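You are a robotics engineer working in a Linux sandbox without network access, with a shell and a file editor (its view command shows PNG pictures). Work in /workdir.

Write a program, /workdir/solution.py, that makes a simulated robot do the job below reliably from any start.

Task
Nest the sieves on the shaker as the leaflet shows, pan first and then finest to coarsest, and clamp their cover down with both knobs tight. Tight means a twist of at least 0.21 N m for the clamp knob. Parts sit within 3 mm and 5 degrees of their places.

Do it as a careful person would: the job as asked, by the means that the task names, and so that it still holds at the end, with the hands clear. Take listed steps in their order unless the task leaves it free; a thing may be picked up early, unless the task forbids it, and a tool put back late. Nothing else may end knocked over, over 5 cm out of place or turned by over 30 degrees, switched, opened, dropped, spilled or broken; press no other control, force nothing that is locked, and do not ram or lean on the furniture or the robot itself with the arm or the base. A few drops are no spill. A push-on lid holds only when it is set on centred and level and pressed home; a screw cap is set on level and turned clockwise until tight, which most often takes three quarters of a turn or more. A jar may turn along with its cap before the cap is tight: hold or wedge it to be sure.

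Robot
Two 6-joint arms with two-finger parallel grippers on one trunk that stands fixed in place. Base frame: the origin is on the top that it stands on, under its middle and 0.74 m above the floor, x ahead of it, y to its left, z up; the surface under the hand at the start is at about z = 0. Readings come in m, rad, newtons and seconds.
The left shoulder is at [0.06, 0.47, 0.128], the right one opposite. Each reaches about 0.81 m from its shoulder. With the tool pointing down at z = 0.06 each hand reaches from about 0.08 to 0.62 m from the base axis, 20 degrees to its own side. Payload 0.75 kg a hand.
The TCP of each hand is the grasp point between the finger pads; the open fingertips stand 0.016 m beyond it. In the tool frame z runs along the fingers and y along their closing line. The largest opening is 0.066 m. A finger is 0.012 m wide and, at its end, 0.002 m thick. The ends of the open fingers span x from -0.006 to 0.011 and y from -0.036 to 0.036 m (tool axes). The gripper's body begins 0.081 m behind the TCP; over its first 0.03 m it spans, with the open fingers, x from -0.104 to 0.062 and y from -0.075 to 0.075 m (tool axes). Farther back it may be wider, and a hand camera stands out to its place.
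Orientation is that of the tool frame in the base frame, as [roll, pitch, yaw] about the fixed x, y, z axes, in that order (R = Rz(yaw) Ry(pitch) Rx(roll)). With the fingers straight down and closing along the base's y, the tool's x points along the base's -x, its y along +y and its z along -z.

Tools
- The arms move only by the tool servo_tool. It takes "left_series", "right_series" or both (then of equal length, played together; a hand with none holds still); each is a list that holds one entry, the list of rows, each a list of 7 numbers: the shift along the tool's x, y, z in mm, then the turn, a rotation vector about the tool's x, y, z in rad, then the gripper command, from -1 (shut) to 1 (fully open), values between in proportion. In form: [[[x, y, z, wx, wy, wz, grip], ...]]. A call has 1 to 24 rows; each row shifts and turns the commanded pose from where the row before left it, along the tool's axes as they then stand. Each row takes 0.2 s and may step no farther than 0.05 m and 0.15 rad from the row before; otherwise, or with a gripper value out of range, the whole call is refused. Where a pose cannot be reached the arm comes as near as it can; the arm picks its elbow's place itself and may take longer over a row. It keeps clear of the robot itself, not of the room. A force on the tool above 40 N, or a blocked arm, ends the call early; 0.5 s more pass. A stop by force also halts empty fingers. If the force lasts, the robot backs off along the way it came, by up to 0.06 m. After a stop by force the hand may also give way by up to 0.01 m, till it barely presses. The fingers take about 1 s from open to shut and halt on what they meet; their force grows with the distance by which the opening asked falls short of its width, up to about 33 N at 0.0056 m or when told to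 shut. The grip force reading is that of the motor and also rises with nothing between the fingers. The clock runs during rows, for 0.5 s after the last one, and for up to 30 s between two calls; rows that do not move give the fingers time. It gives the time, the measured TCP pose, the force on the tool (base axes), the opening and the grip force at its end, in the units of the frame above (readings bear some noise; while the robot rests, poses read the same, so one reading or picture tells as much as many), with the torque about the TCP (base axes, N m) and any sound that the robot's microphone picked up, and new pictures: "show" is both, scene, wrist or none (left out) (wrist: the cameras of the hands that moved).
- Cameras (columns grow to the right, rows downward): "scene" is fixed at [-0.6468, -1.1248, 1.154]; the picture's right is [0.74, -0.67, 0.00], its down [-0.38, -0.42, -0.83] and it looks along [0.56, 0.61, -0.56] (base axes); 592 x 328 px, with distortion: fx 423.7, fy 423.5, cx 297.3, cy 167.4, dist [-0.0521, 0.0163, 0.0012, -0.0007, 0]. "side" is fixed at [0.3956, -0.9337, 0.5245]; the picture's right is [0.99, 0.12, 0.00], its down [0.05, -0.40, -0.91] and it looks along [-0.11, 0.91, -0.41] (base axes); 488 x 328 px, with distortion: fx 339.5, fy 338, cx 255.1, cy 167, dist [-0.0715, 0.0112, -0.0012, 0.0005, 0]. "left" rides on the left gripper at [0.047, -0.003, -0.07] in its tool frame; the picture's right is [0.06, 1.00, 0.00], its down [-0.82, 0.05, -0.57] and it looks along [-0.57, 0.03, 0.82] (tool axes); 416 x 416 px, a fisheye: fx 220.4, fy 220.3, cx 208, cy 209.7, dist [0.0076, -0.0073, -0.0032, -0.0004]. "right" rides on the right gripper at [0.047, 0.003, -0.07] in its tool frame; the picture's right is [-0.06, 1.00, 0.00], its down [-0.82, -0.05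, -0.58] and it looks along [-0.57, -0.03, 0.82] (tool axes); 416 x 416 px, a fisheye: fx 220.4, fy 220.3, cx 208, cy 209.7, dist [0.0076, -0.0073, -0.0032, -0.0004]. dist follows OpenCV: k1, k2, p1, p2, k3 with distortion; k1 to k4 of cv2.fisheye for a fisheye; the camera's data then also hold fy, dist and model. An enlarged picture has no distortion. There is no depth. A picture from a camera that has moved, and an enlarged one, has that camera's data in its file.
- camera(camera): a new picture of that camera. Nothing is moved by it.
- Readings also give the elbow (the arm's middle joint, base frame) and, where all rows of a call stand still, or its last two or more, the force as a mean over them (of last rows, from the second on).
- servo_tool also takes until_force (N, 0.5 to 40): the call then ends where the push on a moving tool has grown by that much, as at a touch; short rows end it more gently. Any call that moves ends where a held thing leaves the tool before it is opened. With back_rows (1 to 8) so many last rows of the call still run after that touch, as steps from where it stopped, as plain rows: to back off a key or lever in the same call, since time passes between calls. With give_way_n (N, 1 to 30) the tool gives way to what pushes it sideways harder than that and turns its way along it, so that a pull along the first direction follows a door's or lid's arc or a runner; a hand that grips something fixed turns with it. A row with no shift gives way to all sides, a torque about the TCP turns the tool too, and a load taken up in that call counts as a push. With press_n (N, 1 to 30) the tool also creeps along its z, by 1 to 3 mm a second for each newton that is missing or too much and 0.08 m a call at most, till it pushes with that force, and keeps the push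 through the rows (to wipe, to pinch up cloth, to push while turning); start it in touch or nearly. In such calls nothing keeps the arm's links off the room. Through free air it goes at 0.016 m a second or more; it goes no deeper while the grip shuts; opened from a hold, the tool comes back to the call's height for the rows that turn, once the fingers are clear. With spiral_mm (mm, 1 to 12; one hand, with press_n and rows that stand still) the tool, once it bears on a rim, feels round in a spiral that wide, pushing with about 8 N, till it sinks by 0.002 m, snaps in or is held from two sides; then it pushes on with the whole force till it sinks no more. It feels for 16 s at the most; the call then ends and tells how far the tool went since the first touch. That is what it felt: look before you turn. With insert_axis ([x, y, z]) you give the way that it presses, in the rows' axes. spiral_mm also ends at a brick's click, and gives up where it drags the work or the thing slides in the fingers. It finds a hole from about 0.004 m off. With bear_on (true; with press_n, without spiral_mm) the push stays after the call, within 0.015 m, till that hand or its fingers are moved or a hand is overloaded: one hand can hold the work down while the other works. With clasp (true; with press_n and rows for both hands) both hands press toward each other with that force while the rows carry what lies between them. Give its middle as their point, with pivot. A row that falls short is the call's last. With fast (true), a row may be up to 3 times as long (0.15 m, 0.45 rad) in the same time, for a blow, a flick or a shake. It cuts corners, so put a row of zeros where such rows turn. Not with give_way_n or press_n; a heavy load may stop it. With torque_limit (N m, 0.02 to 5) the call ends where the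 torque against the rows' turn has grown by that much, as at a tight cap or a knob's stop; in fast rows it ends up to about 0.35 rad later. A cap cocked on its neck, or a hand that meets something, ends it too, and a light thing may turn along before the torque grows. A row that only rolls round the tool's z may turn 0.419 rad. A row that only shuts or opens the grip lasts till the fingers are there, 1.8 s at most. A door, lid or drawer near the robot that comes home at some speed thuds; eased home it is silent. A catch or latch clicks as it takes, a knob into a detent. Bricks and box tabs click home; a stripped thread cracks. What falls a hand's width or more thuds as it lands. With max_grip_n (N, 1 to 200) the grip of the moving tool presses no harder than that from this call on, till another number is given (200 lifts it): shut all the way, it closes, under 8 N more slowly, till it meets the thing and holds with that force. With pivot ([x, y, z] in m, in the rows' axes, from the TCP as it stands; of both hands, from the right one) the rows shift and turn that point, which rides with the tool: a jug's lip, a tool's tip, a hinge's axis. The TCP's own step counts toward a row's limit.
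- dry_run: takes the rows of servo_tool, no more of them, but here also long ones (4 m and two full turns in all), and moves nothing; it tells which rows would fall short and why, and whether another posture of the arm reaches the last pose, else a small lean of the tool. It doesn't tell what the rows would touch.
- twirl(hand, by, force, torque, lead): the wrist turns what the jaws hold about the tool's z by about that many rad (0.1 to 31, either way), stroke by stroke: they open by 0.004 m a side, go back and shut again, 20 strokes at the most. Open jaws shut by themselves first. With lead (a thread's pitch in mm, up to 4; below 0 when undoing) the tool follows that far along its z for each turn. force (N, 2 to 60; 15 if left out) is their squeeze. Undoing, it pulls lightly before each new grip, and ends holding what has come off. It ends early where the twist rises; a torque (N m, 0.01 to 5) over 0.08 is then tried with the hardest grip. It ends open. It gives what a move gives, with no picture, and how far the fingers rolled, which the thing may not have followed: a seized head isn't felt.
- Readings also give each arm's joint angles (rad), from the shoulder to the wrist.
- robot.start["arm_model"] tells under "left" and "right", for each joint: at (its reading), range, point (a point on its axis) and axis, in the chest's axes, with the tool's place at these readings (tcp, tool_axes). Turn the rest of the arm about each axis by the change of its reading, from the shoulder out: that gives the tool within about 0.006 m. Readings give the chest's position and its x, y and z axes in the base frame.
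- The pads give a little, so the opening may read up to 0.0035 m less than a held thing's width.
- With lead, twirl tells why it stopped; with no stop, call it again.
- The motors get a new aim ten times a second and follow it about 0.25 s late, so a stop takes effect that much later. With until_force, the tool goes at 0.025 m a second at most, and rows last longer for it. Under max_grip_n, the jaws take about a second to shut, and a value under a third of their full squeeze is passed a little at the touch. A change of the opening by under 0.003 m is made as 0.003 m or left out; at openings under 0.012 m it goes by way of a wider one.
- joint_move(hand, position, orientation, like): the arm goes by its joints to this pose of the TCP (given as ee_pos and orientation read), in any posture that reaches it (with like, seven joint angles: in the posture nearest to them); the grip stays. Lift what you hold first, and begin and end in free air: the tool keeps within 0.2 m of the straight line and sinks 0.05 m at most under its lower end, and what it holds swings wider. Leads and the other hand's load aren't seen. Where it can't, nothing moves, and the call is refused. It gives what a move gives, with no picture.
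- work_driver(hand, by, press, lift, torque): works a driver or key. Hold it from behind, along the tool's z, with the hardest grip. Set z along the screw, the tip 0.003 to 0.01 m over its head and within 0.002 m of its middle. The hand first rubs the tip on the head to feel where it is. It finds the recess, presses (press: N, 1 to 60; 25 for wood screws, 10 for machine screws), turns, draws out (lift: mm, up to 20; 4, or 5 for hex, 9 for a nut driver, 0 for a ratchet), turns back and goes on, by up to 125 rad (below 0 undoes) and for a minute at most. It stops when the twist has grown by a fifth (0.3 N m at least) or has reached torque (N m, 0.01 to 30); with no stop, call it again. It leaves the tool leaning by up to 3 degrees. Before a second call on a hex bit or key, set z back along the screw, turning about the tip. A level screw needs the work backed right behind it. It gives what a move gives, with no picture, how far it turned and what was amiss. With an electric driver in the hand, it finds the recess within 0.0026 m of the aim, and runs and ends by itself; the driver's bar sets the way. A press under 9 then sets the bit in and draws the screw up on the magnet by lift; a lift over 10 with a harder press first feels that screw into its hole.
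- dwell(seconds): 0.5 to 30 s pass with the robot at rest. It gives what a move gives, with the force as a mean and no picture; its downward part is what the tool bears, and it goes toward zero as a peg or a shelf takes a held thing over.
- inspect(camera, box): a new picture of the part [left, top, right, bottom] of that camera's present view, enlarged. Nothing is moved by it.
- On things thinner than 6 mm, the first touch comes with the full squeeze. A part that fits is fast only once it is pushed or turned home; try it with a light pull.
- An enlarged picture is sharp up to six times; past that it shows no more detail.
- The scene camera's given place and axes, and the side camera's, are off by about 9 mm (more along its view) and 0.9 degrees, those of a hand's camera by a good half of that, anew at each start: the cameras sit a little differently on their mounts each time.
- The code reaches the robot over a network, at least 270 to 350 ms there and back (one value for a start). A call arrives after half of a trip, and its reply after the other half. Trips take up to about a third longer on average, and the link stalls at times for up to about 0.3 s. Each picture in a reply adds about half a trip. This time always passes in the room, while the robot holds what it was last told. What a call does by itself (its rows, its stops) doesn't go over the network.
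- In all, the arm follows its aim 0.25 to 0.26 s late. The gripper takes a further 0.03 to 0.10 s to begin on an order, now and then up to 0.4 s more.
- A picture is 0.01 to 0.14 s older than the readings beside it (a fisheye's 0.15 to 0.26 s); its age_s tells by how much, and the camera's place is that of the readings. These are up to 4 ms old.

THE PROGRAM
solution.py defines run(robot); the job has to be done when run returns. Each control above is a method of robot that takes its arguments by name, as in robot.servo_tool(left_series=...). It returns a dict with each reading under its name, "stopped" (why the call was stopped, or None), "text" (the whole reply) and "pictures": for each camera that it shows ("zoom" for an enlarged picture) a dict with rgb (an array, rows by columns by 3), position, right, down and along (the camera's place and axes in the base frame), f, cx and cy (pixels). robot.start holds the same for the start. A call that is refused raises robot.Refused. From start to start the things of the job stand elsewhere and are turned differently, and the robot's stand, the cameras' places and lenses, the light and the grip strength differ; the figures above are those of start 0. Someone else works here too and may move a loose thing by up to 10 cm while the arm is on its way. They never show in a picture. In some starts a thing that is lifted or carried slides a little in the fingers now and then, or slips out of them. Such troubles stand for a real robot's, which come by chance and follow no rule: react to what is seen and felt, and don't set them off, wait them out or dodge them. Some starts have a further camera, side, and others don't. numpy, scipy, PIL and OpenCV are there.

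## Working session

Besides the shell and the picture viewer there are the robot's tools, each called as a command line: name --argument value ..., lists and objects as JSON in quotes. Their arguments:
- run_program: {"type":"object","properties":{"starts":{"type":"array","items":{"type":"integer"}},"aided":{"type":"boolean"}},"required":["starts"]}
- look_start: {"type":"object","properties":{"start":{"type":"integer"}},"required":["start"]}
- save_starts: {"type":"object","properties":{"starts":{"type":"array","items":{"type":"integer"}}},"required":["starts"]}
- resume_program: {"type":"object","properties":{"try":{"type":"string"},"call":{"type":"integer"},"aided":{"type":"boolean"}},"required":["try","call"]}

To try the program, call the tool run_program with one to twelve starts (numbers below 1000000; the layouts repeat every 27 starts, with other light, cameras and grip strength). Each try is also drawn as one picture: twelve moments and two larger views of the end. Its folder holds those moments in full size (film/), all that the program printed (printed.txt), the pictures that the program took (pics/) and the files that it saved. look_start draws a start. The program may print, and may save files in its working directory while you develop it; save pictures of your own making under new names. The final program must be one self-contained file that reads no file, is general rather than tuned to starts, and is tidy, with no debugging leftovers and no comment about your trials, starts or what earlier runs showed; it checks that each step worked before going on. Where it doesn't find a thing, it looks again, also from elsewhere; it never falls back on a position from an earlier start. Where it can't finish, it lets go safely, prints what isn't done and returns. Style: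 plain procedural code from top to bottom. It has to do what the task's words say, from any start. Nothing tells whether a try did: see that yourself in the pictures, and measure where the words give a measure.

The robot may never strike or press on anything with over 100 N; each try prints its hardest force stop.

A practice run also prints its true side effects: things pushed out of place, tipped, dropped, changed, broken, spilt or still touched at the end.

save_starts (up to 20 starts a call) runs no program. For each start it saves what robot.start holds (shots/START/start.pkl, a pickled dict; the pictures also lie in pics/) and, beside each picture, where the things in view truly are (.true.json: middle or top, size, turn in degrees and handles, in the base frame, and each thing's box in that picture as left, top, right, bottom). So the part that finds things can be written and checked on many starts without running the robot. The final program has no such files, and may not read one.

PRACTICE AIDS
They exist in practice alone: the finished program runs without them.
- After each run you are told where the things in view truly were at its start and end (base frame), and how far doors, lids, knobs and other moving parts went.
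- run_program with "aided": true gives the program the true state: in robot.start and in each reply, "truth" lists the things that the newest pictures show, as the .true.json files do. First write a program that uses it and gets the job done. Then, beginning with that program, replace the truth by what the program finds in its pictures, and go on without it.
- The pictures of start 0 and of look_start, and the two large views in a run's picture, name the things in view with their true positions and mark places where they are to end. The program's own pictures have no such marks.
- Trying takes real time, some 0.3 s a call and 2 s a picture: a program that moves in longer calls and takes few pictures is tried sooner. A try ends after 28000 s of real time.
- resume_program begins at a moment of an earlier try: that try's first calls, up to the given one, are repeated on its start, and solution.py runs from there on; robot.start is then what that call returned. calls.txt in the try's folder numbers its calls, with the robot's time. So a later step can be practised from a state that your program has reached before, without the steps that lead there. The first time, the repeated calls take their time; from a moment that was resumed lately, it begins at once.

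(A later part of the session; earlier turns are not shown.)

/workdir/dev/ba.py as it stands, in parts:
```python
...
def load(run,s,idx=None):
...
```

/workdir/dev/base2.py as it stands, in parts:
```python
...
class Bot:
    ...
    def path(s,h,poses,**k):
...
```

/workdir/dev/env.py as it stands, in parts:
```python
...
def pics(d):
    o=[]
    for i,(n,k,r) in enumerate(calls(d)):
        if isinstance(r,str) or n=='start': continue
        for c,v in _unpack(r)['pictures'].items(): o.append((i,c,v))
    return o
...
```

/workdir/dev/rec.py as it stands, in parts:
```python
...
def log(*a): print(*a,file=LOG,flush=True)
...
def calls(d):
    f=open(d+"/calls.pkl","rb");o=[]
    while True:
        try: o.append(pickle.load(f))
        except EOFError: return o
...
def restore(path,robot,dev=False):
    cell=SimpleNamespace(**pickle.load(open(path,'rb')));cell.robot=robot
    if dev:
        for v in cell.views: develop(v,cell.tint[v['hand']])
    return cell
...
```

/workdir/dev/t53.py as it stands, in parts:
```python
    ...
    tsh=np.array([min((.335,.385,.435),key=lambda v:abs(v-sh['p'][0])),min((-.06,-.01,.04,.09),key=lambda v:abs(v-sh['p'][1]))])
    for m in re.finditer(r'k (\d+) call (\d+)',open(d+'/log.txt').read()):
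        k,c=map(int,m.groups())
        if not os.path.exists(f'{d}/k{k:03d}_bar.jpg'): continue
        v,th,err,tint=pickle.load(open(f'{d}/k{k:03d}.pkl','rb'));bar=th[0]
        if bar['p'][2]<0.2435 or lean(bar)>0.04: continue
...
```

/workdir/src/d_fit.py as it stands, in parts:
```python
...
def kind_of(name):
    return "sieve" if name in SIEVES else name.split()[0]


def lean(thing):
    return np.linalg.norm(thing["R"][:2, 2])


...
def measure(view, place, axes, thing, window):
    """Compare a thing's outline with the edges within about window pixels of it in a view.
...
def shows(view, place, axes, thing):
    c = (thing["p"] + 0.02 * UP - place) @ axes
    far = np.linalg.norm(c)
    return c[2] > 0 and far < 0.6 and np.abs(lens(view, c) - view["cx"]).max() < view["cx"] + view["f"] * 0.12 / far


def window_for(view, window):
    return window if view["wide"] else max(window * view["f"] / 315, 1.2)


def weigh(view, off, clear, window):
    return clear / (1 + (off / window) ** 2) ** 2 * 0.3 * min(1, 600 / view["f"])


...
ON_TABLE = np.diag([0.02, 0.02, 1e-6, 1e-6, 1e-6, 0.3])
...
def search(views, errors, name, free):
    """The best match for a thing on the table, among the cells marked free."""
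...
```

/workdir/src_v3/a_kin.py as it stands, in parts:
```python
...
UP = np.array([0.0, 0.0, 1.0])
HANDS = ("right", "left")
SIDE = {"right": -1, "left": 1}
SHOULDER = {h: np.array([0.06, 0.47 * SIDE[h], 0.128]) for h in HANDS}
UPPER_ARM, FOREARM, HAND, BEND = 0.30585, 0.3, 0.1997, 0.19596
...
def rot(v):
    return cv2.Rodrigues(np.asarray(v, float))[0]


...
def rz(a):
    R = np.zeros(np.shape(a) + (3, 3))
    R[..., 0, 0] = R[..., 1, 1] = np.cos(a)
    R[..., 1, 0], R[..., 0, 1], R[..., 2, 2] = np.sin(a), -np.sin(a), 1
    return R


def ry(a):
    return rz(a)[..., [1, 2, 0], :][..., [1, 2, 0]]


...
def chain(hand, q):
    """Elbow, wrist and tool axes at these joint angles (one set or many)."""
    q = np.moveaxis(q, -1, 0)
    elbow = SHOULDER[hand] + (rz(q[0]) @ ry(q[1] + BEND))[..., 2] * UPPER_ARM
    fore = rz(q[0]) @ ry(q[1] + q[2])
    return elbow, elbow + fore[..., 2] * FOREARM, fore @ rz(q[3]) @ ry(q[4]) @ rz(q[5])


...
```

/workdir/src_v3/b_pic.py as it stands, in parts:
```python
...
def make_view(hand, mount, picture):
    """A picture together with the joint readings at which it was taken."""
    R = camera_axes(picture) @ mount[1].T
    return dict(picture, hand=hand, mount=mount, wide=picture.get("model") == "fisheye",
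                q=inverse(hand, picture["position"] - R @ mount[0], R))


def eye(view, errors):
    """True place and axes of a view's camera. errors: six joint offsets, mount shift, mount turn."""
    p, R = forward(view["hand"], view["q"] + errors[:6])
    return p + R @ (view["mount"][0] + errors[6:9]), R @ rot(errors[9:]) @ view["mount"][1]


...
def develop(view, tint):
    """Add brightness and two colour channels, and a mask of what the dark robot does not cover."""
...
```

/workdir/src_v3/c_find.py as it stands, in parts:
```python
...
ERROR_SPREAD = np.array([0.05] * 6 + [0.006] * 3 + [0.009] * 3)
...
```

```bash
cd /workdir && cat > dev/t54.py <<'EOF'
# bundle with richer error models: collect per-view normal equations
exec(open('/workdir/dev/env.py').read())
def views_of(d):
    cell=restore(d+'/cell_0.pkl',None);import re
    n0=int(re.search(r'SAVED 0 call (\d+)',open(d+'/log.txt').read()).group(1));C=calls(d);V=[]
    for i,c,p in pics(d):
        if i>n0: break
        h=C[i][1]['camera'];V.append(develop(make_view(h,cell.mount[h],p),cell.tint[h]))
    return cell,V
if __name__=='__main__':
  for d in sys.argv[1:]:
    cell,V=views_of(d);things=list(cell.things.values());out=[]
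    for v in V:
        place,axes=eye(v,cell.errors[v['hand']]);n=6+6*len(things);move=np.zeros(6)
        # free the view's own pose first, so that edges are matched without the model's bias
        for window in (2,1.5,1.2,1,1):
            H,g=np.zeros((n,n)),np.zeros(n);w=window_for(v,window);pl,ax=place+move[:3],rot(move[3:])@axes
            for k,t in enumerate(things):
                if shows(v,pl,ax,t):
                    P,s,off,clear,_=measure(v,pl,ax,t,w);J=np.zeros((len(off),n))
                    J[:,:6]=-np.hstack([s,np.cross(P-pl,s)]);J[:,6+6*k:12+6*k]=np.hstack([s,np.cross(P-t['p'],s)])
                    W=J.T*weigh(v,off,clear,w);H+=W@J;g+=W@off
            g0=g+H[:,:6]@move
            pr=np.diag([0.003**-2]*3+[0.01**-2]*3);move=np.linalg.solve(H[:6,:6]+pr,g0[:6])
        out.append(dict(hand=v['hand'],q=v['q'],mount=v['mount'],place=place,axes=axes,H=H,g=g0,wide=v['wide'],move=move))
        print(v['hand'],v['wide'],v['q'].round(2),(move[:3]*1e3).round(1),np.degrees(move[3:]).round(2),(np.sqrt(np.diag(np.linalg.inv(H[:6,:6]+pr)))[:3]*1e3).round(1))
    pickle.dump((out,things,cell.errors),open('/tmp/ne_'+d.split('/')[-1]+'.pkl','wb'))
EOF
OMP_NUM_THREADS=1 python dev/t54.py runs/031_start12; OMP_NUM_THREADS=1 python dev/t54.py runs/031_start{13,15,17,2,24,26,4} runs/029_start{3,8,9,19} > /tmp/o.txt; head -28 /tmp/o.txt
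```

```text
right True [-0.29 -0.43  2.17  0.56  1.37 -1.01] [-0.8 -0.7  0.4] [ 0.01 -0.29 -0.12] [0.8 0.6 1.1]
right True [ 0.54 -0.05  1.33 -0.27  2.02 -1.19] [-1.  -0.1 -0.4] [-0.06 -0.26  0.12] [1.5 1.3 1.1]
right True [ 0.68  0.23  1.04  0.26  1.47 -0.81] [-2.1 -1.   1.2] [-0.02 -0.21 -0.07] [0.8 0.9 1.1]
right True [ 1.19 -0.28  1.7  -0.13  1.95  0.06] [-0.6  0.7 -0.1] [-0.03 -0.01 -0.11] [1.2 1.2 0.9]
right True [1.   0.01 1.25 0.35 1.69 1.17] [-1.9 -1.2 -0.7] [ 0.12 -0.23  0.01] [1.1 1.  0.6]
right True [ 1.01 -0.26  1.74  0.27  1.73  1.32] [ 0.6  0.5 -1.4] [-0.03  0.02 -0.02] [0.9 1.  0.8]
right True [ 0.6  -0.26  1.65  0.37  1.88  0.67] [ 0.7  0.  -0.5] [ 0.03 -0.02  0.1 ] [1.4 1.7 1. ]
right True [0.3  0.21 0.99 0.31 2.07 0.82] [1.6 0.2 0.2] [-0.07  0.13 -0.01] [1.2 1.4 0.7]
left True [ 0.28 -0.42  2.17 -0.56  1.36  1.01] [ 0.6 -0.2 -0.3] [0.09 0.19 0.17] [0.8 0.7 0.8]
left True [-0.54 -0.05  1.33  0.27  2.02  1.18] [ 0.1  0.5 -0. ] [-0.05 -0.07 -0.  ] [1.1 1.2 0.8]
left True [-0.68  0.24  1.03 -0.25  1.48  0.81] [-1.2  1.5  0.2] [-0.13 -0.03 -0.01] [0.5 0.8 1.2]
left True [-1.18 -0.28  1.7   0.13  1.95 -0.06] [-0.3  0.9 -0.4] [-0.16  0.04  0.08] [1.  0.8 0.8]
left True [-1.01  0.01  1.26 -0.35  1.68 -1.17] [ 0.5  1.2 -0.2] [-0.05  0.06 -0.14] [1.1 0.9 0.5]
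left True [-1.01 -0.25  1.74 -0.27  1.73 -1.32] [ 1.2  0.2 -0.3] [-0.1   0.15 -0.07] [1.  0.9 0.7]
left True [-0.6  -0.26  1.65 -0.36  1.88 -0.67] [0.8 0.2 0.1] [-0.04  0.08 -0.06] [1.3 1.  0.8]
left True [-0.31  0.22  0.99 -0.31  2.08 -0.83] [ 2.3 -1.1  0.3] [ 0.25  0.24 -0.16] [0.9 1.2 0.8]
right True [ 0.67  0.2   1.34  0.57  1.1  -0.11] [-0.2 -1.7  2.5] [ 0.   -0.    0.06] [0.5 0.7 1.1]
right False [ 0.67  0.2   1.34  0.58  1.1  -0.11] [-0.7 -1.7  1.9] [-0.06  0.04 -0.08] [0.3 0.3 0.6]
right True [ 1.18  0.07  2.23 -2.62  0.59  2.63] [-1.9 -1.7  2.1] [ 0.17  0.18 -0.08] [1.2 0.5 0.8]
right False [ 1.18  0.07  2.23 -2.62  0.59  2.63] [ 1.1  0.4 -0.8] [ 0.03 -0.08  0.13] [0.5 0.3 0.5]
right True [0.97 0.04 2.24 2.6  0.49 2.42] [-2.1 -1.9  0.7] [ 0.17  0.01 -0.18] [0.7 0.7 1. ]
right False [0.97 0.04 2.24 2.6  0.49 2.42] [-0.1 -0.7  0.7] [0.07 0.19 0.06] [0.5 0.4 0.9]
left True [-0.57  0.01  1.58 -0.51  1.07 -0.2 ] [ 0.1 -0.   0.5] [-0.09  0.07 -0.16] [0.5 0.6 1. ]
left False [-0.57  0.01  1.58 -0.51  1.07 -0.2 ] [-0.2  0.8 -2.2] [-0.45 -0.27 -0.59] [0.4 0.7 1.1]
left True [-1.21  0.    2.37  2.35  0.63  2.44] [1.1 0.6 2. ] [-0.31  0.18 -0.11] [0.4 0.5 0.7]
left False [-1.21  0.    2.37  2.35  0.62  2.44] [-0.4 -0.1  0.5] [ 0.02 -0.06  0.06] [0.7 1.2 1.1]
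left True [-0.4   0.78  0.98 -1.11  1.77  2.52] [ 0.8 -1.9 -1.8] [-0.18  0.29 -0.64] [0.7 0.5 0.7]
left False [-0.4   0.78  0.98 -1.11  1.77  2.52] [ 1.2 -1.5 -1.5] [-0.08  0.21 -0.62] [0.7 0.7 0.6]
right True [-0.28 -0.43  2.17  0.56  1.35 -1.01] [-0.1  0.3  0.3] [-0.08 -0.05  0.04] [0.9 0.6 0.8]
right True [ 0.55 -0.05  1.33 -0.28  2.02 -1.19] [ 0.3 -0.6 -0.2] [ 0.06  0.11 -0.01] [1.4 1.5 1. ]
right True [ 0.68  0.24  1.03  0.25  1.47 -0.8 ] [-0.4 -0.3 -0.4] [ 0.1  -0.03 -0.02] [0.7 0.7 1.4]
right True [ 1.18 -0.27  1.7  -0.13  1.95  0.07] [ 0.7 -0.6 -0.4] [ 0.1   0.08 -0.02] [0.9 0.7 0.5]
right True [1.   0.   1.26 0.35 1.68 1.17] [0.9 0.  0.6] [ 0.01  0.11 -0.01] [1.1 0.7 0.5]
right True [ 1.01 -0.25  1.74  0.27  1.73  1.32] [1.  0.8 0.2] [-0.1   0.16  0.05] [1.  0.7 0.4]
right True [ 0.6  -0.25  1.65  0.36  1.88  0.67] [ 0.3  0.5 -0. ] [-0.1   0.03 -0.02] [1.2 0.9 0.7]
right True [0.3  0.21 0.99 0.31 2.08 0.83] [-0.6  0.6  0.4] [-0.07 -0.08 -0.01] [1.2 1.5 0.6]
left True [ 0.29 -0.43  2.17 -0.56  1.36  1.02] [-0.  -0.2  0.8] [0.11 0.07 0.01] [1.4 0.6 1.1]
left True [-0.54 -0.06  1.34  0.28  2.02  1.19] [ 0.  -0.6 -0.1] [ 0.04  0.   -0.07] [1.6 1.3 1.2]
left True [-0.68  0.24  1.04 -0.25  1.47  0.8 ] [-0.5  1.3 -0.4] [-0.26 -0.14 -0.  ] [1.1 1.1 1.6]
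left True [-1.18 -0.28  1.7   0.13  1.95 -0.06] [-0.  -0.4 -0.2] [ 0.04 -0.02  0.07] [1.  0.9 0.7]
left True [-1.    0.01  1.25 -0.35  1.69 -1.16] [ 0.6 -0.4  0.1] [0.06 0.03 0.04] [1.3 0.9 0.4]
left True [-1.01 -0.25  1.74 -0.27  1.73 -1.33] [0.3 0.2 0. ] [-0.03  0.06  0.02] [1.2 0.9 0.5]
left True [-0.6  -0.26  1.64 -0.36  1.88 -0.67] [ 0.3  0.1 -0.1] [0.02 0.04 0.04] [1.6 1.5 0.6]
left True [-0.3   0.22  0.98 -0.31  2.08 -0.82] [-0.  -0.   1.1] [ 0.04 -0.03 -0.09] [1.5 1.4 0.9]
right True [0.65 0.06 1.45 0.45 1.24 0.17] [0.2 0.3 0.2] [-0.07  0.06 -0.07] [0.5 0.8 0.8]
right False [0.65 0.06 1.45 0.45 1.24 0.17] [ 0.3 -0.  -1. ] [-0.04  0.09  0.01] [0.4 0.8 0.7]
right True [ 0.42  0.84  0.89  1.2   2.01 -2.57] [ 0.3  0.2 -0.6] [-0.04  0.16  0.13] [0.6 0.5 0.6]
right False [ 0.42  0.84  0.89  1.2   2.01 -2.57] [ 0.   0.4 -0.2] [-0.04  0.06  0.04] [0.4 0.5 0.5]
right True [ 1.17  0.38  1.03 -0.32  1.75  2.78] [ 1.3 -0.3  0.6] [-0.01  0.18 -0.04] [0.6 0.6 0.7]
right False [ 1.17  0.38  1.03 -0.32  1.75  2.78] [0.1 0.6 0. ] [-0.02 -0.01 -0.24] [1.5 1.5 0.7]
left True [-0.84  0.13  1.39 -0.44  1.08  0.07] [-0.6 -0.  -0.7] [-0.09 -0.12  0.12] [0.6 0.8 1.2]
left False [-0.84  0.13  1.39 -0.44  1.08  0.07] [-0.8 -0.2  0.3] [0.05 0.1  0.13] [0.4 0.7 1. ]
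left True [-0.56  0.78  0.99 -1.22  1.62  2.51] [ 0.4  0.4 -0.9] [-0.13  0.16  0.02] [0.6 0.3 0.6]
left False [-0.56  0.78  0.99 -1.22  1.62  2.51] [ 0.4  0.3 -0.4] [-0.03  0.06  0.02] [0.6 0.5 0.6]
left True [-0.82 -0.01  2.37 -2.37  0.66 -2.57] [-0.9  2.  -0.8] [-0.2  -0.09  0.16] [0.5 0.9 0.8]
left False [-0.82 -0.01  2.37 -2.37  0.66 -2.57] [-0.3 -1.3 -0.4] [0.08 0.01 0.06] [0.3 0.3 0.4]
```

```bash
cd /workdir && cat > dev/t55.py <<'EOF'
exec(open('/workdir/dev/env.py').read())
import glob
def twists(hand,q):
    R0=rz(q[0]);el,wr,R=chain(hand,q);fore=R0@ry(q[1]+q[2]);S=SHOULDER[hand]
    ax=[UP,R0[:,1],R0[:,1],fore[:,2],(fore@rz(q[3]))[:,1],R[:,2]];pt=[S,S,el,wr,wr,wr]
    fr=[np.eye(3),R0,R0@ry(q[1]+BEND),fore,fore@rz(q[3]),fore@rz(q[3])@ry(q[4]),R];return ax,pt,fr
def groups(v,err):
    h=v['hand'];q=v['q'];ax,pt,fr=twists(h,q+err[:6]);pl=v['place'];el,wr,R=chain(h,q)
    T=lambda a,p:np.concatenate([np.cross(a,pl-p),a]);L=lambda a:np.concatenate([a,np.zeros(3)])
    J=[T(a,p) for a,p in zip(ax,pt)];G={}
    G['base']=(J+[L(fr[6][:,i]) for i in range(3)]+[T(fr[6][:,i],pl) for i in range(3)],ERROR_SPREAD)
    masses=[(0.8,(SHOULDER[h]+el)/2),(0.7,(el+wr)/2),(0.9,wr+0.09*R[:,2])]
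    tq=[sum(m*np.cross(c-pt[j],-9.8*UP)@ax[j] for m,c in masses[(0,0,1,2,2,2)[j]:]) for j in range(6)]
    G['sag']=([J[j]*tq[j] for j in(1,2,3,4)],[0.003,0.005,0.02,0.02])
    G['sagsign']=([J[j]*np.tanh(tq[j]/0.1) for j in(1,2,3,4)],[0.005]*4)
    G['gain']=([J[j]*(q[j]-(SIDE[h]*-0.6,0,1.5,0,1.5,0)[j]) for j in range(6)],[0.007]*6)
    G['sin1']=([J[j]*f(q[j]) for j in range(6) for f in(np.sin,np.cos)],[0.01]*12)
    G['sin2']=([J[j]*f(2*q[j]) for j in range(6) for f in(np.sin,np.cos)],[0.004]*12)
    G['root']=([L(e) for e in np.eye(3)]+[T(e,SHOULDER[h]) for e in np.eye(3)[:2]],[0.003]*3+[0.005]*2)
    G['len']=([L(fr[2][:,2]),L(fr[3][:,2]),L(fr[5][:,2])],[0.002]*3)
    G['axes']=([T(fr[k][:,i],pt[k]) for k,i in((1,0),(2,0),(2,2),(3,0),(4,0),(5,0))],[0.005]*6)
    G['offs']=([L(fr[k][:,i]) for k,i in((1,0),(1,1),(3,0),(3,1),(4,0),(4,1),(5,0))],[0.002]*7)
    return G
def solve(data,use,scale=1,noise=(0.0002,0.0003)):
    V,things,errors=data;cols=[];sp=[]
    for v in V:
        G=groups(v,errors[v['hand']]);cols.append(np.array([c for u in use for c in G[u][0]]).T)
    sp=np.concatenate([np.array(G[u][1])*(1 if u=='base' else scale) for u in use]);m=len(sp);nt=6*len(things);nv=6*len(V)
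    S=np.concatenate([sp,sp,np.tile(np.diag(ON_TABLE),len(things)),np.tile(np.repeat(noise,3),len(V))]);N=len(S)
    H=np.diag(S**-2.);g=np.zeros(N);c0=0
    for k,h in enumerate(HANDS): g[k*m:k*m+12]=-errors[h]/ERROR_SPREAD**2
    for i,(v,c) in enumerate(zip(V,cols)):
        A=np.zeros((6+nt,N));k=HANDS.index(v['hand']);A[:6,k*m:k*m+m]=c;A[6:,2*m:2*m+nt]=np.eye(nt);A[:6,2*m+nt+6*i:2*m+nt+6*i+6]=np.eye(6)
        H+=A.T@v['H']@A;g+=A.T@v['g']
    x=np.linalg.solve(H,g);return 0.5*g@x-0.5*np.linalg.slogdet(H*np.outer(S,S))[1],x[:2*m].reshape(2,m)
if __name__=='__main__':
  F=sorted(glob.glob('/tmp/ne_*.pkl'));D=[pickle.load(open(f,'rb')) for f in F];print([f[8:-4] for f in F])
  b=np.array([solve(d,['base'])[0] for d in D])
  for u in('sag','sagsign','gain','sin1','sin2','root','len','axes','offs'):
    for sc in(0.4,1,2.5):
        e=np.array([solve(d,['base',u],sc)[0] for d in D])-b;print('%8s %.1f sum %6.1f'%(u,sc,e.sum()),e.round(0))
  for nz in((0.0001,0.0001),(0.0005,0.0005),(0.0005,0.001),(0.001,0.002)):
    e=np.array([solve(d,['base'],1,nz)[0] for d in D])-b;print(nz,'%.1f'%e.sum(),e.round(0))
EOF
OMP_NUM_THREADS=2 python dev/t55.py
```

```text
['029_start19', '029_start3', '029_start8', '029_start9', '031_start12', '031_start13', '031_start15', '031_start17', '031_start2', '031_start24', '031_start26', '031_start4']
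     sag 0.4 sum   16.0 [ 17.  -3.  -6.  -6.  -5. -12.  -4.  -1.  -6.  -6.   3.  46.]
     sag 1.0 sum  -61.1 [ 11.  -9. -13. -13. -12. -18. -11.  -7. -13. -13.  -4.  41.]
     sag 2.5 sum -147.0 [  3. -16. -20. -20. -19. -26. -18. -14. -20. -20. -11.  34.]
 sagsign 0.4 sum   -0.9 [ 8. -3. -3. -6.  3. -7. -3. -6. -7. -6.  4. 26.]
 sagsign 1.0 sum  -42.4 [  5.  -7.  -7. -10.  -0. -11.  -7. -10. -10. -10.   0.  24.]
 sagsign 2.5 sum  -87.2 [  1. -11. -10. -13.  -4. -14. -11. -14. -14. -13.  -3.  20.]
    gain 0.4 sum   17.3 [ 14.  -9. -13.  -4.  24. -14.   9.  -7. -12.  -4.  -6.  40.]
    gain 1.0 sum  -97.1 [  5. -19. -23. -13.  16. -24.  -1. -17. -22. -14. -16.  31.]
    gain 2.5 sum -225.6 [ -6. -30. -33. -24.   5. -35. -11. -28. -33. -25. -26.  20.]
    sin1 0.4 sum  -20.5 [  8. -14. -17.  -6.  33. -21.   4.  -8. -16. -15.  -7.  38.]
    sin1 1.0 sum -205.3 [ -7. -30. -33. -21.  22. -38. -13. -22. -33. -32. -23.  25.]
    sin1 2.5 sum -437.5 [-26. -49. -53. -39.   6. -58. -33. -42. -53. -52. -43.   6.]
    sin2 0.4 sum   12.6 [  2.  -8.  -8.  -1.  37. -14.   3.  -3. -11.  -9.  -1.  26.]
    sin2 1.0 sum -158.8 [-12. -24. -24. -15.  29. -30. -12. -18. -27. -24. -17.  16.]
    sin2 2.5 sum -392.6 [-31. -42. -44. -34.  12. -50. -32. -38. -47. -45. -37.  -3.]
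    root 0.4 sum  388.5 [34.  8. 12. 23. 86. -3. 48. 24.  4. 43. 27. 82.]
    root 1.0 sum  372.3 [33.  5.  9. 21. 86. -7. 45. 24.  0. 43. 28. 87.]
    root 2.5 sum  300.2 [ 27.  -2.   2.  15.  80. -14.  38.  18.  -6.  38.  22.  82.]
     len 0.4 sum  138.0 [20. -2.  1.  6. 55. -2. 30.  1. -1.  5.  7. 17.]
     len 1.0 sum  123.3 [20. -5. -2.  4. 59. -5. 30. -2. -4.  3.  5. 18.]
     len 2.5 sum   81.4 [17. -8. -6.  1. 57. -9. 26. -5. -8. -0.  2. 15.]
    axes 0.4 sum   91.3 [ 7. -0. -7.  5. 29. -7. 16. 10.  2.  6.  4. 27.]
    axes 1.0 sum    6.8 [  0.  -7. -16.  -3.  23. -16.  10.   2.  -6.  -2.  -2.  24.]
    axes 2.5 sum -114.6 [ -9. -17. -27. -13.  13. -27.   0.  -9. -16. -13. -11.  14.]
    offs 0.4 sum  159.9 [21.  0. -2.  5. 32. -5. 30.  6. -1. 18.  6. 48.]
    offs 1.0 sum   84.4 [ 16.  -8.  -8.  -3.  27. -13.  25.  -1. -10.  11.  -0.  49.]
    offs 2.5 sum  -33.0 [  7. -19. -18. -13.  17. -24.  16. -12. -20.   1. -10.  41.]
(0.0001, 0.0001) -272.9 [-31. -11.  -8. -18. -61.  -9. -25. -22. -11. -17. -23. -37.]
(0.0005, 0.0005) 118.4 [ 15.  -6. -10.   4.  58.  -9.  13.   1.  -8.   9.  11.  40.]
(0.0005, 0.001) 105.1 [ 13. -10. -15.  -1.  67. -15.  13.  -1. -13.   8.   8.  50.]
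(0.001, 0.002) -202.2 [-12. -46. -51. -29.  70. -53. -11. -31. -51. -19. -19.  49.]
```

```bash
cd /workdir && cat > dev/t56.py <<'EOF'
exec(open('/workdir/dev/t55.py').read().split("if __name__")[0])
F=sorted(glob.glob('/tmp/ne_*.pkl'))
for f in F:
    d=pickle.load(open(f,'rb'));e,x=solve(d,['base','root'],1);st=calls('runs/'+f[8:-4])[0][2]
    print(f[8:-4],'R',(x[0,12:]*1e3).round(1),'L',(x[1,12:]*1e3).round(1),'waist',d[2]['right'][0].round(3),d[2]['left'][0].round(3),st['chest position'],np.array(st['chest axes']).ravel()[[1,2,5]],[st['arm_model'][h]['joints'][0]['point'] if 'joints' in st['arm_model'][h] else None for h in HANDS])
print(st['arm_model']['right'])
EOF
OMP_NUM_THREADS=2 python dev/t56.py
```

```text
029_start19 R [ 0.1  0.8 -2.4 -1.5  4.4] L [ 0.1 -0.7 -2.   0.  -1.4] waist 0.027 0.011 [-0.0001, -0.0001, 0.1279] [0.0004 0.     0.    ] [None, None]
029_start3 R [-0.1  0.7 -0.7 -3.7 -3.4] L [-0.  -0.8 -1.  -0.7 -0.9] waist -0.002 -0.002 [-0.0001, 0.0001, 0.128] [0. 0. 0.] [None, None]
029_start8 R [-0.   0.4 -0.5 -2.3 -3.1] L [ 0.1 -0.5 -2.3  0.1 -1. ] waist -0.008 -0.009 [0.0, 0.0001, 0.1282] [0. 0. 0.] [None, None]
029_start9 R [-0.1  1.6 -0.3 -2.2  1.1] L [ 0.1 -1.6 -1.   3.7 -1.8] waist 0.01 -0.032 [0.0, 0.0001, 0.1282] [0.0004 0.     0.    ] [None, None]
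031_start12 R [ 0.  -2.3 -0.4  0.5 -0.3] L [ 0.2  2.1 -1.5 -0.6  5.4] waist -0.014 0.031 [0.0, -0.0002, 0.128] [0.0004 0.     0.    ] [None, None]
031_start13 R [ 0.1  0.4  0.3 -1.6  3.1] L [-0.  -0.3 -0.1 -0.5  0.2] waist 0.003 -0.001 [-0.0, 0.0, 0.128] [0.0004 0.     0.    ] [None, None]
031_start15 R [ 0.2 -0.9 -1.9  0.5  1.8] L [ 0.   0.8 -0.9 -1.8  2.2] waist -0.016 0.006 [0.0001, 0.0001, 0.128] [0. 0. 0.] [None, None]
031_start17 R [ 0.   1.7 -1.9 -2.6 -3.2] L [-0.1 -1.6 -1.4  1.8 -3.4] waist 0.025 -0.005 [-0.0, -0.0001, 0.1281] [0.0004 0.     0.    ] [None, None]
031_start2 R [-0.   0.8 -1.  -1.7 -2.4] L [-0.1 -0.8  0.7  1.9 -0.5] waist 0.012 0.002 [0.0001, 0.0002, 0.1281] [0.0004 0.     0.    ] [None, None]
031_start24 R [-0.1 -0.6 -1.   3.5 -1.1] L [ 0.   0.6 -1.5  5.3 -4.2] waist -0.01 -0.005 [0.0001, -0.0, 0.1281] [0.0004 0.     0.    ] [None, None]
031_start26 R [-0.1  0.4 -1.9 -0.9  0.5] L [-0.1 -0.2  0.2 -1.2 -8. ] waist 0.005 0.012 [0.0002, -0.0001, 0.1279] [0. 0. 0.] [None, None]
031_start4 R [ 0.1  0.9 -2.9  3.6  4.6] L [ 0.3 -0.9 -2.3  4.9  4.1] waist -0.004 0.003 [-0.0, -0.0, 0.128] [0.0004 0.     0.    ] [None, None]
{'at': [1.04475, 0.25447, 0.0, 0.90321, 0.0014, 2.00416, 1.04022], 'range': [[-3.05433, 3.05433], [-1.81514, 1.22173], [0.0, 0.0], [0.03491, 3.10669], [-3.05433, 3.05433], [-1.8326, 2.19911], [-3.05433, 3.05433]], 'point': [[0.06, -0.47, -0.048], [0.06, -0.47, 0.0], [0.06, -0.47, 0.0], [0.1269, -0.3548, 0.2754], [0.2189, -0.1964, 0.3557], [0.2648, -0.1172, 0.3958], [0.2637, -0.119, 0.2911]], 'axis': [[0.0, 0.0, 1.0], [-0.8648, 0.5022, 0.0], [0.0, 0.0, 0.0], [-0.8648, 0.5022, 0.0], [0.4599, 0.792, 0.4015], [-0.8651, 0.5017, 0.0013], [-0.0113, -0.0168, -0.9998]], 'slides': [False, False, False, False, False, False, False], 'tcp': [0.2627, -0.1206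, 0.1961], 'tool_axes': [[-0.9999, -0.0042, 0.0105], [-0.0044, 0.9999, -0.0167], [-0.0105, -0.0167, -0.9998]]}
```

```bash
cd /workdir && cat > dev/t57.py <<'EOF'
exec(open('/workdir/dev/t55.py').read().split("def solve")[0])
import re
def solve(data,use,noise=(0.0002,0.0003)):
    V,things,errors=data;cols=[]
    for v in V:
        G=groups(v,errors[v['hand']]);cols.append(np.array([c for u in use for c in G[u][0]]).T)
    sp=np.concatenate([np.array(G[u][1])*use[u] for u in use]);m=len(sp);nt=6*len(things)
    S=np.concatenate([sp,sp,np.tile(np.diag(ON_TABLE),len(things)),np.tile(np.repeat(noise,3),len(V))]);N=len(S)
    H=np.diag(S**-2.);g=np.zeros(N)
    for k,h in enumerate(HANDS): g[k*m:k*m+12]=-errors[h]/sp[:12]**2
    for i,(v,c) in enumerate(zip(V,cols)):
        A=np.zeros((6+nt,N));k=HANDS.index(v['hand']);A[:6,k*m:k*m+m]=c;A[6:,2*m:2*m+nt]=np.eye(nt);A[:6,2*m+nt+6*i:2*m+nt+6*i+6]=np.eye(6)
        H+=A.T@v['H']@A;g+=A.T@v['g']
    x=np.linalg.solve(H,g);k=[t['name'] for t in things].index('shaker')
    return 0.5*g@x-0.5*np.linalg.slogdet(H*np.outer(S,S))[1],x[:2*m].reshape(2,m),x[2*m+6*k:2*m+6*k+6]
F=sorted(glob.glob('/tmp/ne_*.pkl'));D=[pickle.load(open(f,'rb')) for f in F]
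if not os.path.exists('/tmp/tests.pkl'):
  T=[]
  for f,data in zip(F,D):
    d='runs/'+f[8:-4];C=calls(d);sh=[t for t in data[1] if t['name']=='shaker'][0];o=[]
    tsh=np.array([min((.335,.385,.435),key=lambda v:abs(v-sh['p'][0])),min((-.06,-.01,.04,.09),key=lambda v:abs(v-sh['p'][1])),0])
    for m in re.finditer(r'k (\d+) call (\d+)',open(d+'/log.txt').read()):
        k,c=map(int,m.groups());v,th,err,tint=pickle.load(open(f'{d}/k{k:03d}.pkl','rb'));t=th[0]
        if t['p'][2]<0.06 or lean(t)>0.04 or t['match']<0.6 or (t['name']=='bar' and t['p'][2]<0.24): continue
        mid=t['p']+UP*{'bar':0.006,'knob':0.0105,'cover':0.0145}.get(kind_of(t['name']),0.015)
        word={'sieve':'sieve','pan':'pan','cover':'cover','bar':'bar','knob':'knob'}[kind_of(t['name'])]
        tr=[np.array(x['centre']) for x in C[c][2].get('truth') or [] if word in x['name']]
        if not tr: continue
        e=min((x-tsh-(mid-sh['p']) for x in tr),key=np.linalg.norm)
        if np.linalg.norm(e)<0.009: o.append((dict(hand=v['hand'],q=v['q'],place=eye(v,err[v['hand']])[0]),t['name'],mid,e))
    T.append(o)
  pickle.dump(T,open('/tmp/tests.pkl','wb'))
T=pickle.load(open('/tmp/tests.pkl','rb'))
def test(use,noise=(0.0002,0.0003),show=False):
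    out=[];ev=0
    for data,o in zip(D,T):
        E=[]
        if use: e_,x,ds=solve(data,use,noise);ev+=e_
        for v,name,mid,e in o:
            if use:
                G=groups(v,data[2][v['hand']]);m=np.array([c for u in use for c in G[u][0]]).T@x[HANDS.index(v['hand'])]
                e=e-(m[:3]+np.cross(m[3:],mid-v['place'])-ds[:3])
            E.append(e*1e3)
        out.append(np.array(E))
    A=np.vstack(out);print(use,noise,'ev %.0f'%ev,'rms',np.sqrt((A**2).mean(0)).round(2),'meanz %.1f'%A[:,2].mean(),np.array([np.sqrt((E[:,:2]**2).sum(1).mean()) for E in out]).round(1),flush=True)
if __name__=='__main__':
  print([len(o) for o in T]);test({})
  for use in({'base':1},{'base':1,'root':0.7},{'base':1,'root':0.7,'len':0.4},{'base':1,'root':0.7,'offs':0.3},{'base':1,'root':0.7,'axes':0.3},{'base':1,'root':0.7,'sag':0.3},{'base':1,'root':0.7,'gain':0.3},{'base':1,'root':0.7,'sin1':0.2},{'base':1,'root':0.7,'len':0.4,'offs':0.3,'axes':0.3},{'base':1,'root':0.7,'len':0.4,'offs':0.3,'axes':0.3,'sin1':0.2}):
    test(use)
  test({'base':1,'root':0.7},(0.0005,0.0005));test({'base':1},(0.0005,0.0005))
EOF
OMP_NUM_THREADS=2 python dev/t57.py
```

```text
[42, 48, 45, 41, 30, 45, 39, 38, 37, 43, 41, 41]
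{} (0.0002, 0.0003) ev 0 rms [1.13 0.92 0.86] meanz 0.5 [0.9 1.3 1.1 1.4 2.7 0.8 1.5 1.7 1.1 1.9 1.2 1.4]
{'base': 1} (0.0002, 0.0003) ev -1112 rms [1.05 0.89 0.8 ] meanz 0.4 [0.9 1.3 1.2 1.4 2.6 0.8 1.3 1.6 1.  1.7 1.1 1.4]
{'base': 1, 'root': 0.7} (0.0002, 0.0003) ev -723 rms [0.86 0.68 0.75] meanz 0.3 [0.9 1.3 1.  1.1 1.6 0.8 0.9 1.4 0.9 1.2 0.9 1.2]
{'base': 1, 'root': 0.7, 'len': 0.4} (0.0002, 0.0003) ev -738 rms [0.86 0.67 0.74] meanz 0.3 [0.9 1.3 1.  1.1 1.5 0.8 0.8 1.4 1.  1.1 1.  1.2]
{'base': 1, 'root': 0.7, 'offs': 0.3} (0.0002, 0.0003) ev -754 rms [0.84 0.7  0.78] meanz 0.4 [0.9 1.3 0.9 1.1 1.5 0.8 0.9 1.4 1.  1.1 1.  1.2]
{'base': 1, 'root': 0.7, 'axes': 0.3} (0.0002, 0.0003) ev -758 rms [0.87 0.72 0.76] meanz 0.4 [0.9 1.3 0.9 1.1 1.7 0.8 1.  1.4 0.9 1.2 0.9 1.3]
{'base': 1, 'root': 0.7, 'sag': 0.3} (0.0002, 0.0003) ev -782 rms [0.89 0.75 0.96] meanz 0.4 [1.1 1.3 1.  1.1 1.7 0.8 0.9 1.3 1.1 1.3 1.  1.3]
{'base': 1, 'root': 0.7, 'gain': 0.3} (0.0002, 0.0003) ev -840 rms [0.88 0.7  0.78] meanz 0.3 [0.9 1.3 1.  1.1 1.7 0.8 0.9 1.4 1.  1.2 1.  1.1]
{'base': 1, 'root': 0.7, 'sin1': 0.2} (0.0002, 0.0003) ev -834 rms [0.87 0.71 0.77] meanz 0.3 [0.9 1.3 1.  1.1 1.7 0.8 0.9 1.4 1.  1.2 0.9 1.1]
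{'base': 1, 'root': 0.7, 'len': 0.4, 'offs': 0.3, 'axes': 0.3} (0.0002, 0.0003) ev -802 rms [0.85 0.73 0.78] meanz 0.3 [0.9 1.3 0.9 1.1 1.6 0.8 0.9 1.4 1.  1.1 0.9 1.4]
{'base': 1, 'root': 0.7, 'len': 0.4, 'offs': 0.3, 'axes': 0.3, 'sin1': 0.2} (0.0002, 0.0003) ev -893 rms [0.85 0.76 0.79] meanz 0.3 [1.  1.3 0.9 1.1 1.7 0.8 1.  1.4 1.  1.2 0.9 1.4]
{'base': 1, 'root': 0.7} (0.0005, 0.0005) ev -791 rms [0.88 0.7  0.72] meanz 0.3 [0.9 1.3 1.  1.1 1.7 0.8 0.9 1.4 1.  1.2 1.  1.2]
{'base': 1} (0.0005, 0.0005) ev -994 rms [1.07 0.92 0.76] meanz 0.3 [1.  1.3 1.2 1.5 2.6 0.8 1.3 1.6 1.  1.7 1.1 1.4]
```

```bash
cd /workdir && cat > dev/t58.py <<'EOF'
exec(open('/workdir/dev/t57.py').read().split("if __name__")[0])
g0=groups
def groups(v,err):
    G=g0(v,err);c,s=G['root'];G['rx']=(c[:1],s[:1]);G['ry']=(c[1:2],s[1:2]);G['rz']=(c[2:3],s[2:3]);G['tilt']=(c[3:],s[3:])
    for i,n in enumerate(('l1','l2','l3')): G[n]=(G['len'][0][i:i+1],[0.002])
    return G
for use in({'rx':.7,'ry':.7,'rz':.7},{'ry':.7},{'rz':.7},{'ry':.7,'rz':.7},{'tilt':.7},{'ry':.7,'tilt':.7},{'ry':.7,'rz':.7,'tilt':.7},{'ry':.7,'rz':.7,'l1':.5},{'ry':.7,'rz':.7,'l2':.5},{'ry':.7,'rz':.7,'l3':.5},{'ry':.7,'rz':.7,'len':.5,'offs':.3}):
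    test(dict(base=1,**use))
EOF
OMP_NUM_THREADS=2 python dev/t58.py
```

```text
{'base': 1, 'rx': 0.7, 'ry': 0.7, 'rz': 0.7} (0.0002, 0.0003) ev -871 rms [0.97 0.73 0.78] meanz 0.4 [0.8 1.3 1.1 1.3 1.6 0.8 1.  1.6 1.  1.4 1.2 1.3]
{'base': 1, 'ry': 0.7} (0.0002, 0.0003) ev -995 rms [0.98 0.73 0.85] meanz 0.5 [1.  1.3 1.2 1.3 1.5 0.8 1.  1.6 1.  1.4 1.1 1.4]
{'base': 1, 'rz': 0.7} (0.0002, 0.0003) ev -930 rms [1.01 0.87 0.79] meanz 0.4 [0.9 1.3 1.1 1.4 2.5 0.8 1.2 1.6 1.  1.6 1.2 1.3]
{'base': 1, 'ry': 0.7, 'rz': 0.7} (0.0002, 0.0003) ev -871 rms [0.97 0.73 0.78] meanz 0.4 [0.8 1.3 1.1 1.3 1.6 0.8 1.  1.6 1.  1.4 1.2 1.3]
{'base': 1, 'tilt': 0.7} (0.0002, 0.0003) ev -865 rms [0.97 0.82 0.77] meanz 0.4 [0.9 1.3 1.1 1.3 2.5 0.8 1.2 1.4 0.9 1.4 0.9 1.2]
{'base': 1, 'ry': 0.7, 'tilt': 0.7} (0.0002, 0.0003) ev -772 rms [0.88 0.67 0.79] meanz 0.4 [0.9 1.3 1.1 1.1 1.5 0.8 0.9 1.4 0.9 1.1 0.9 1.2]
{'base': 1, 'ry': 0.7, 'rz': 0.7, 'tilt': 0.7} (0.0002, 0.0003) ev -722 rms [0.86 0.68 0.75] meanz 0.3 [0.9 1.3 1.  1.1 1.6 0.8 0.9 1.4 0.9 1.2 0.9 1.2]
{'base': 1, 'ry': 0.7, 'rz': 0.7, 'l1': 0.5} (0.0002, 0.0003) ev -877 rms [0.98 0.71 0.78] meanz 0.3 [0.9 1.3 1.1 1.3 1.5 0.8 1.  1.6 1.  1.4 1.2 1.3]
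{'base': 1, 'ry': 0.7, 'rz': 0.7, 'l2': 0.5} (0.0002, 0.0003) ev -872 rms [0.96 0.75 0.77] meanz 0.3 [0.8 1.3 1.1 1.3 1.7 0.8 1.  1.6 1.  1.4 1.2 1.3]
{'base': 1, 'ry': 0.7, 'rz': 0.7, 'l3': 0.5} (0.0002, 0.0003) ev -871 rms [0.97 0.73 0.78] meanz 0.4 [0.8 1.3 1.1 1.3 1.6 0.8 1.  1.6 1.  1.4 1.2 1.3]
{'base': 1, 'ry': 0.7, 'rz': 0.7, 'len': 0.5, 'offs': 0.3} (0.0002, 0.0003) ev -860 rms [0.9  0.71 0.79] meanz 0.4 [0.8 1.3 1.  1.1 1.6 0.8 0.9 1.5 1.  1.2 1.1 1.4]
```

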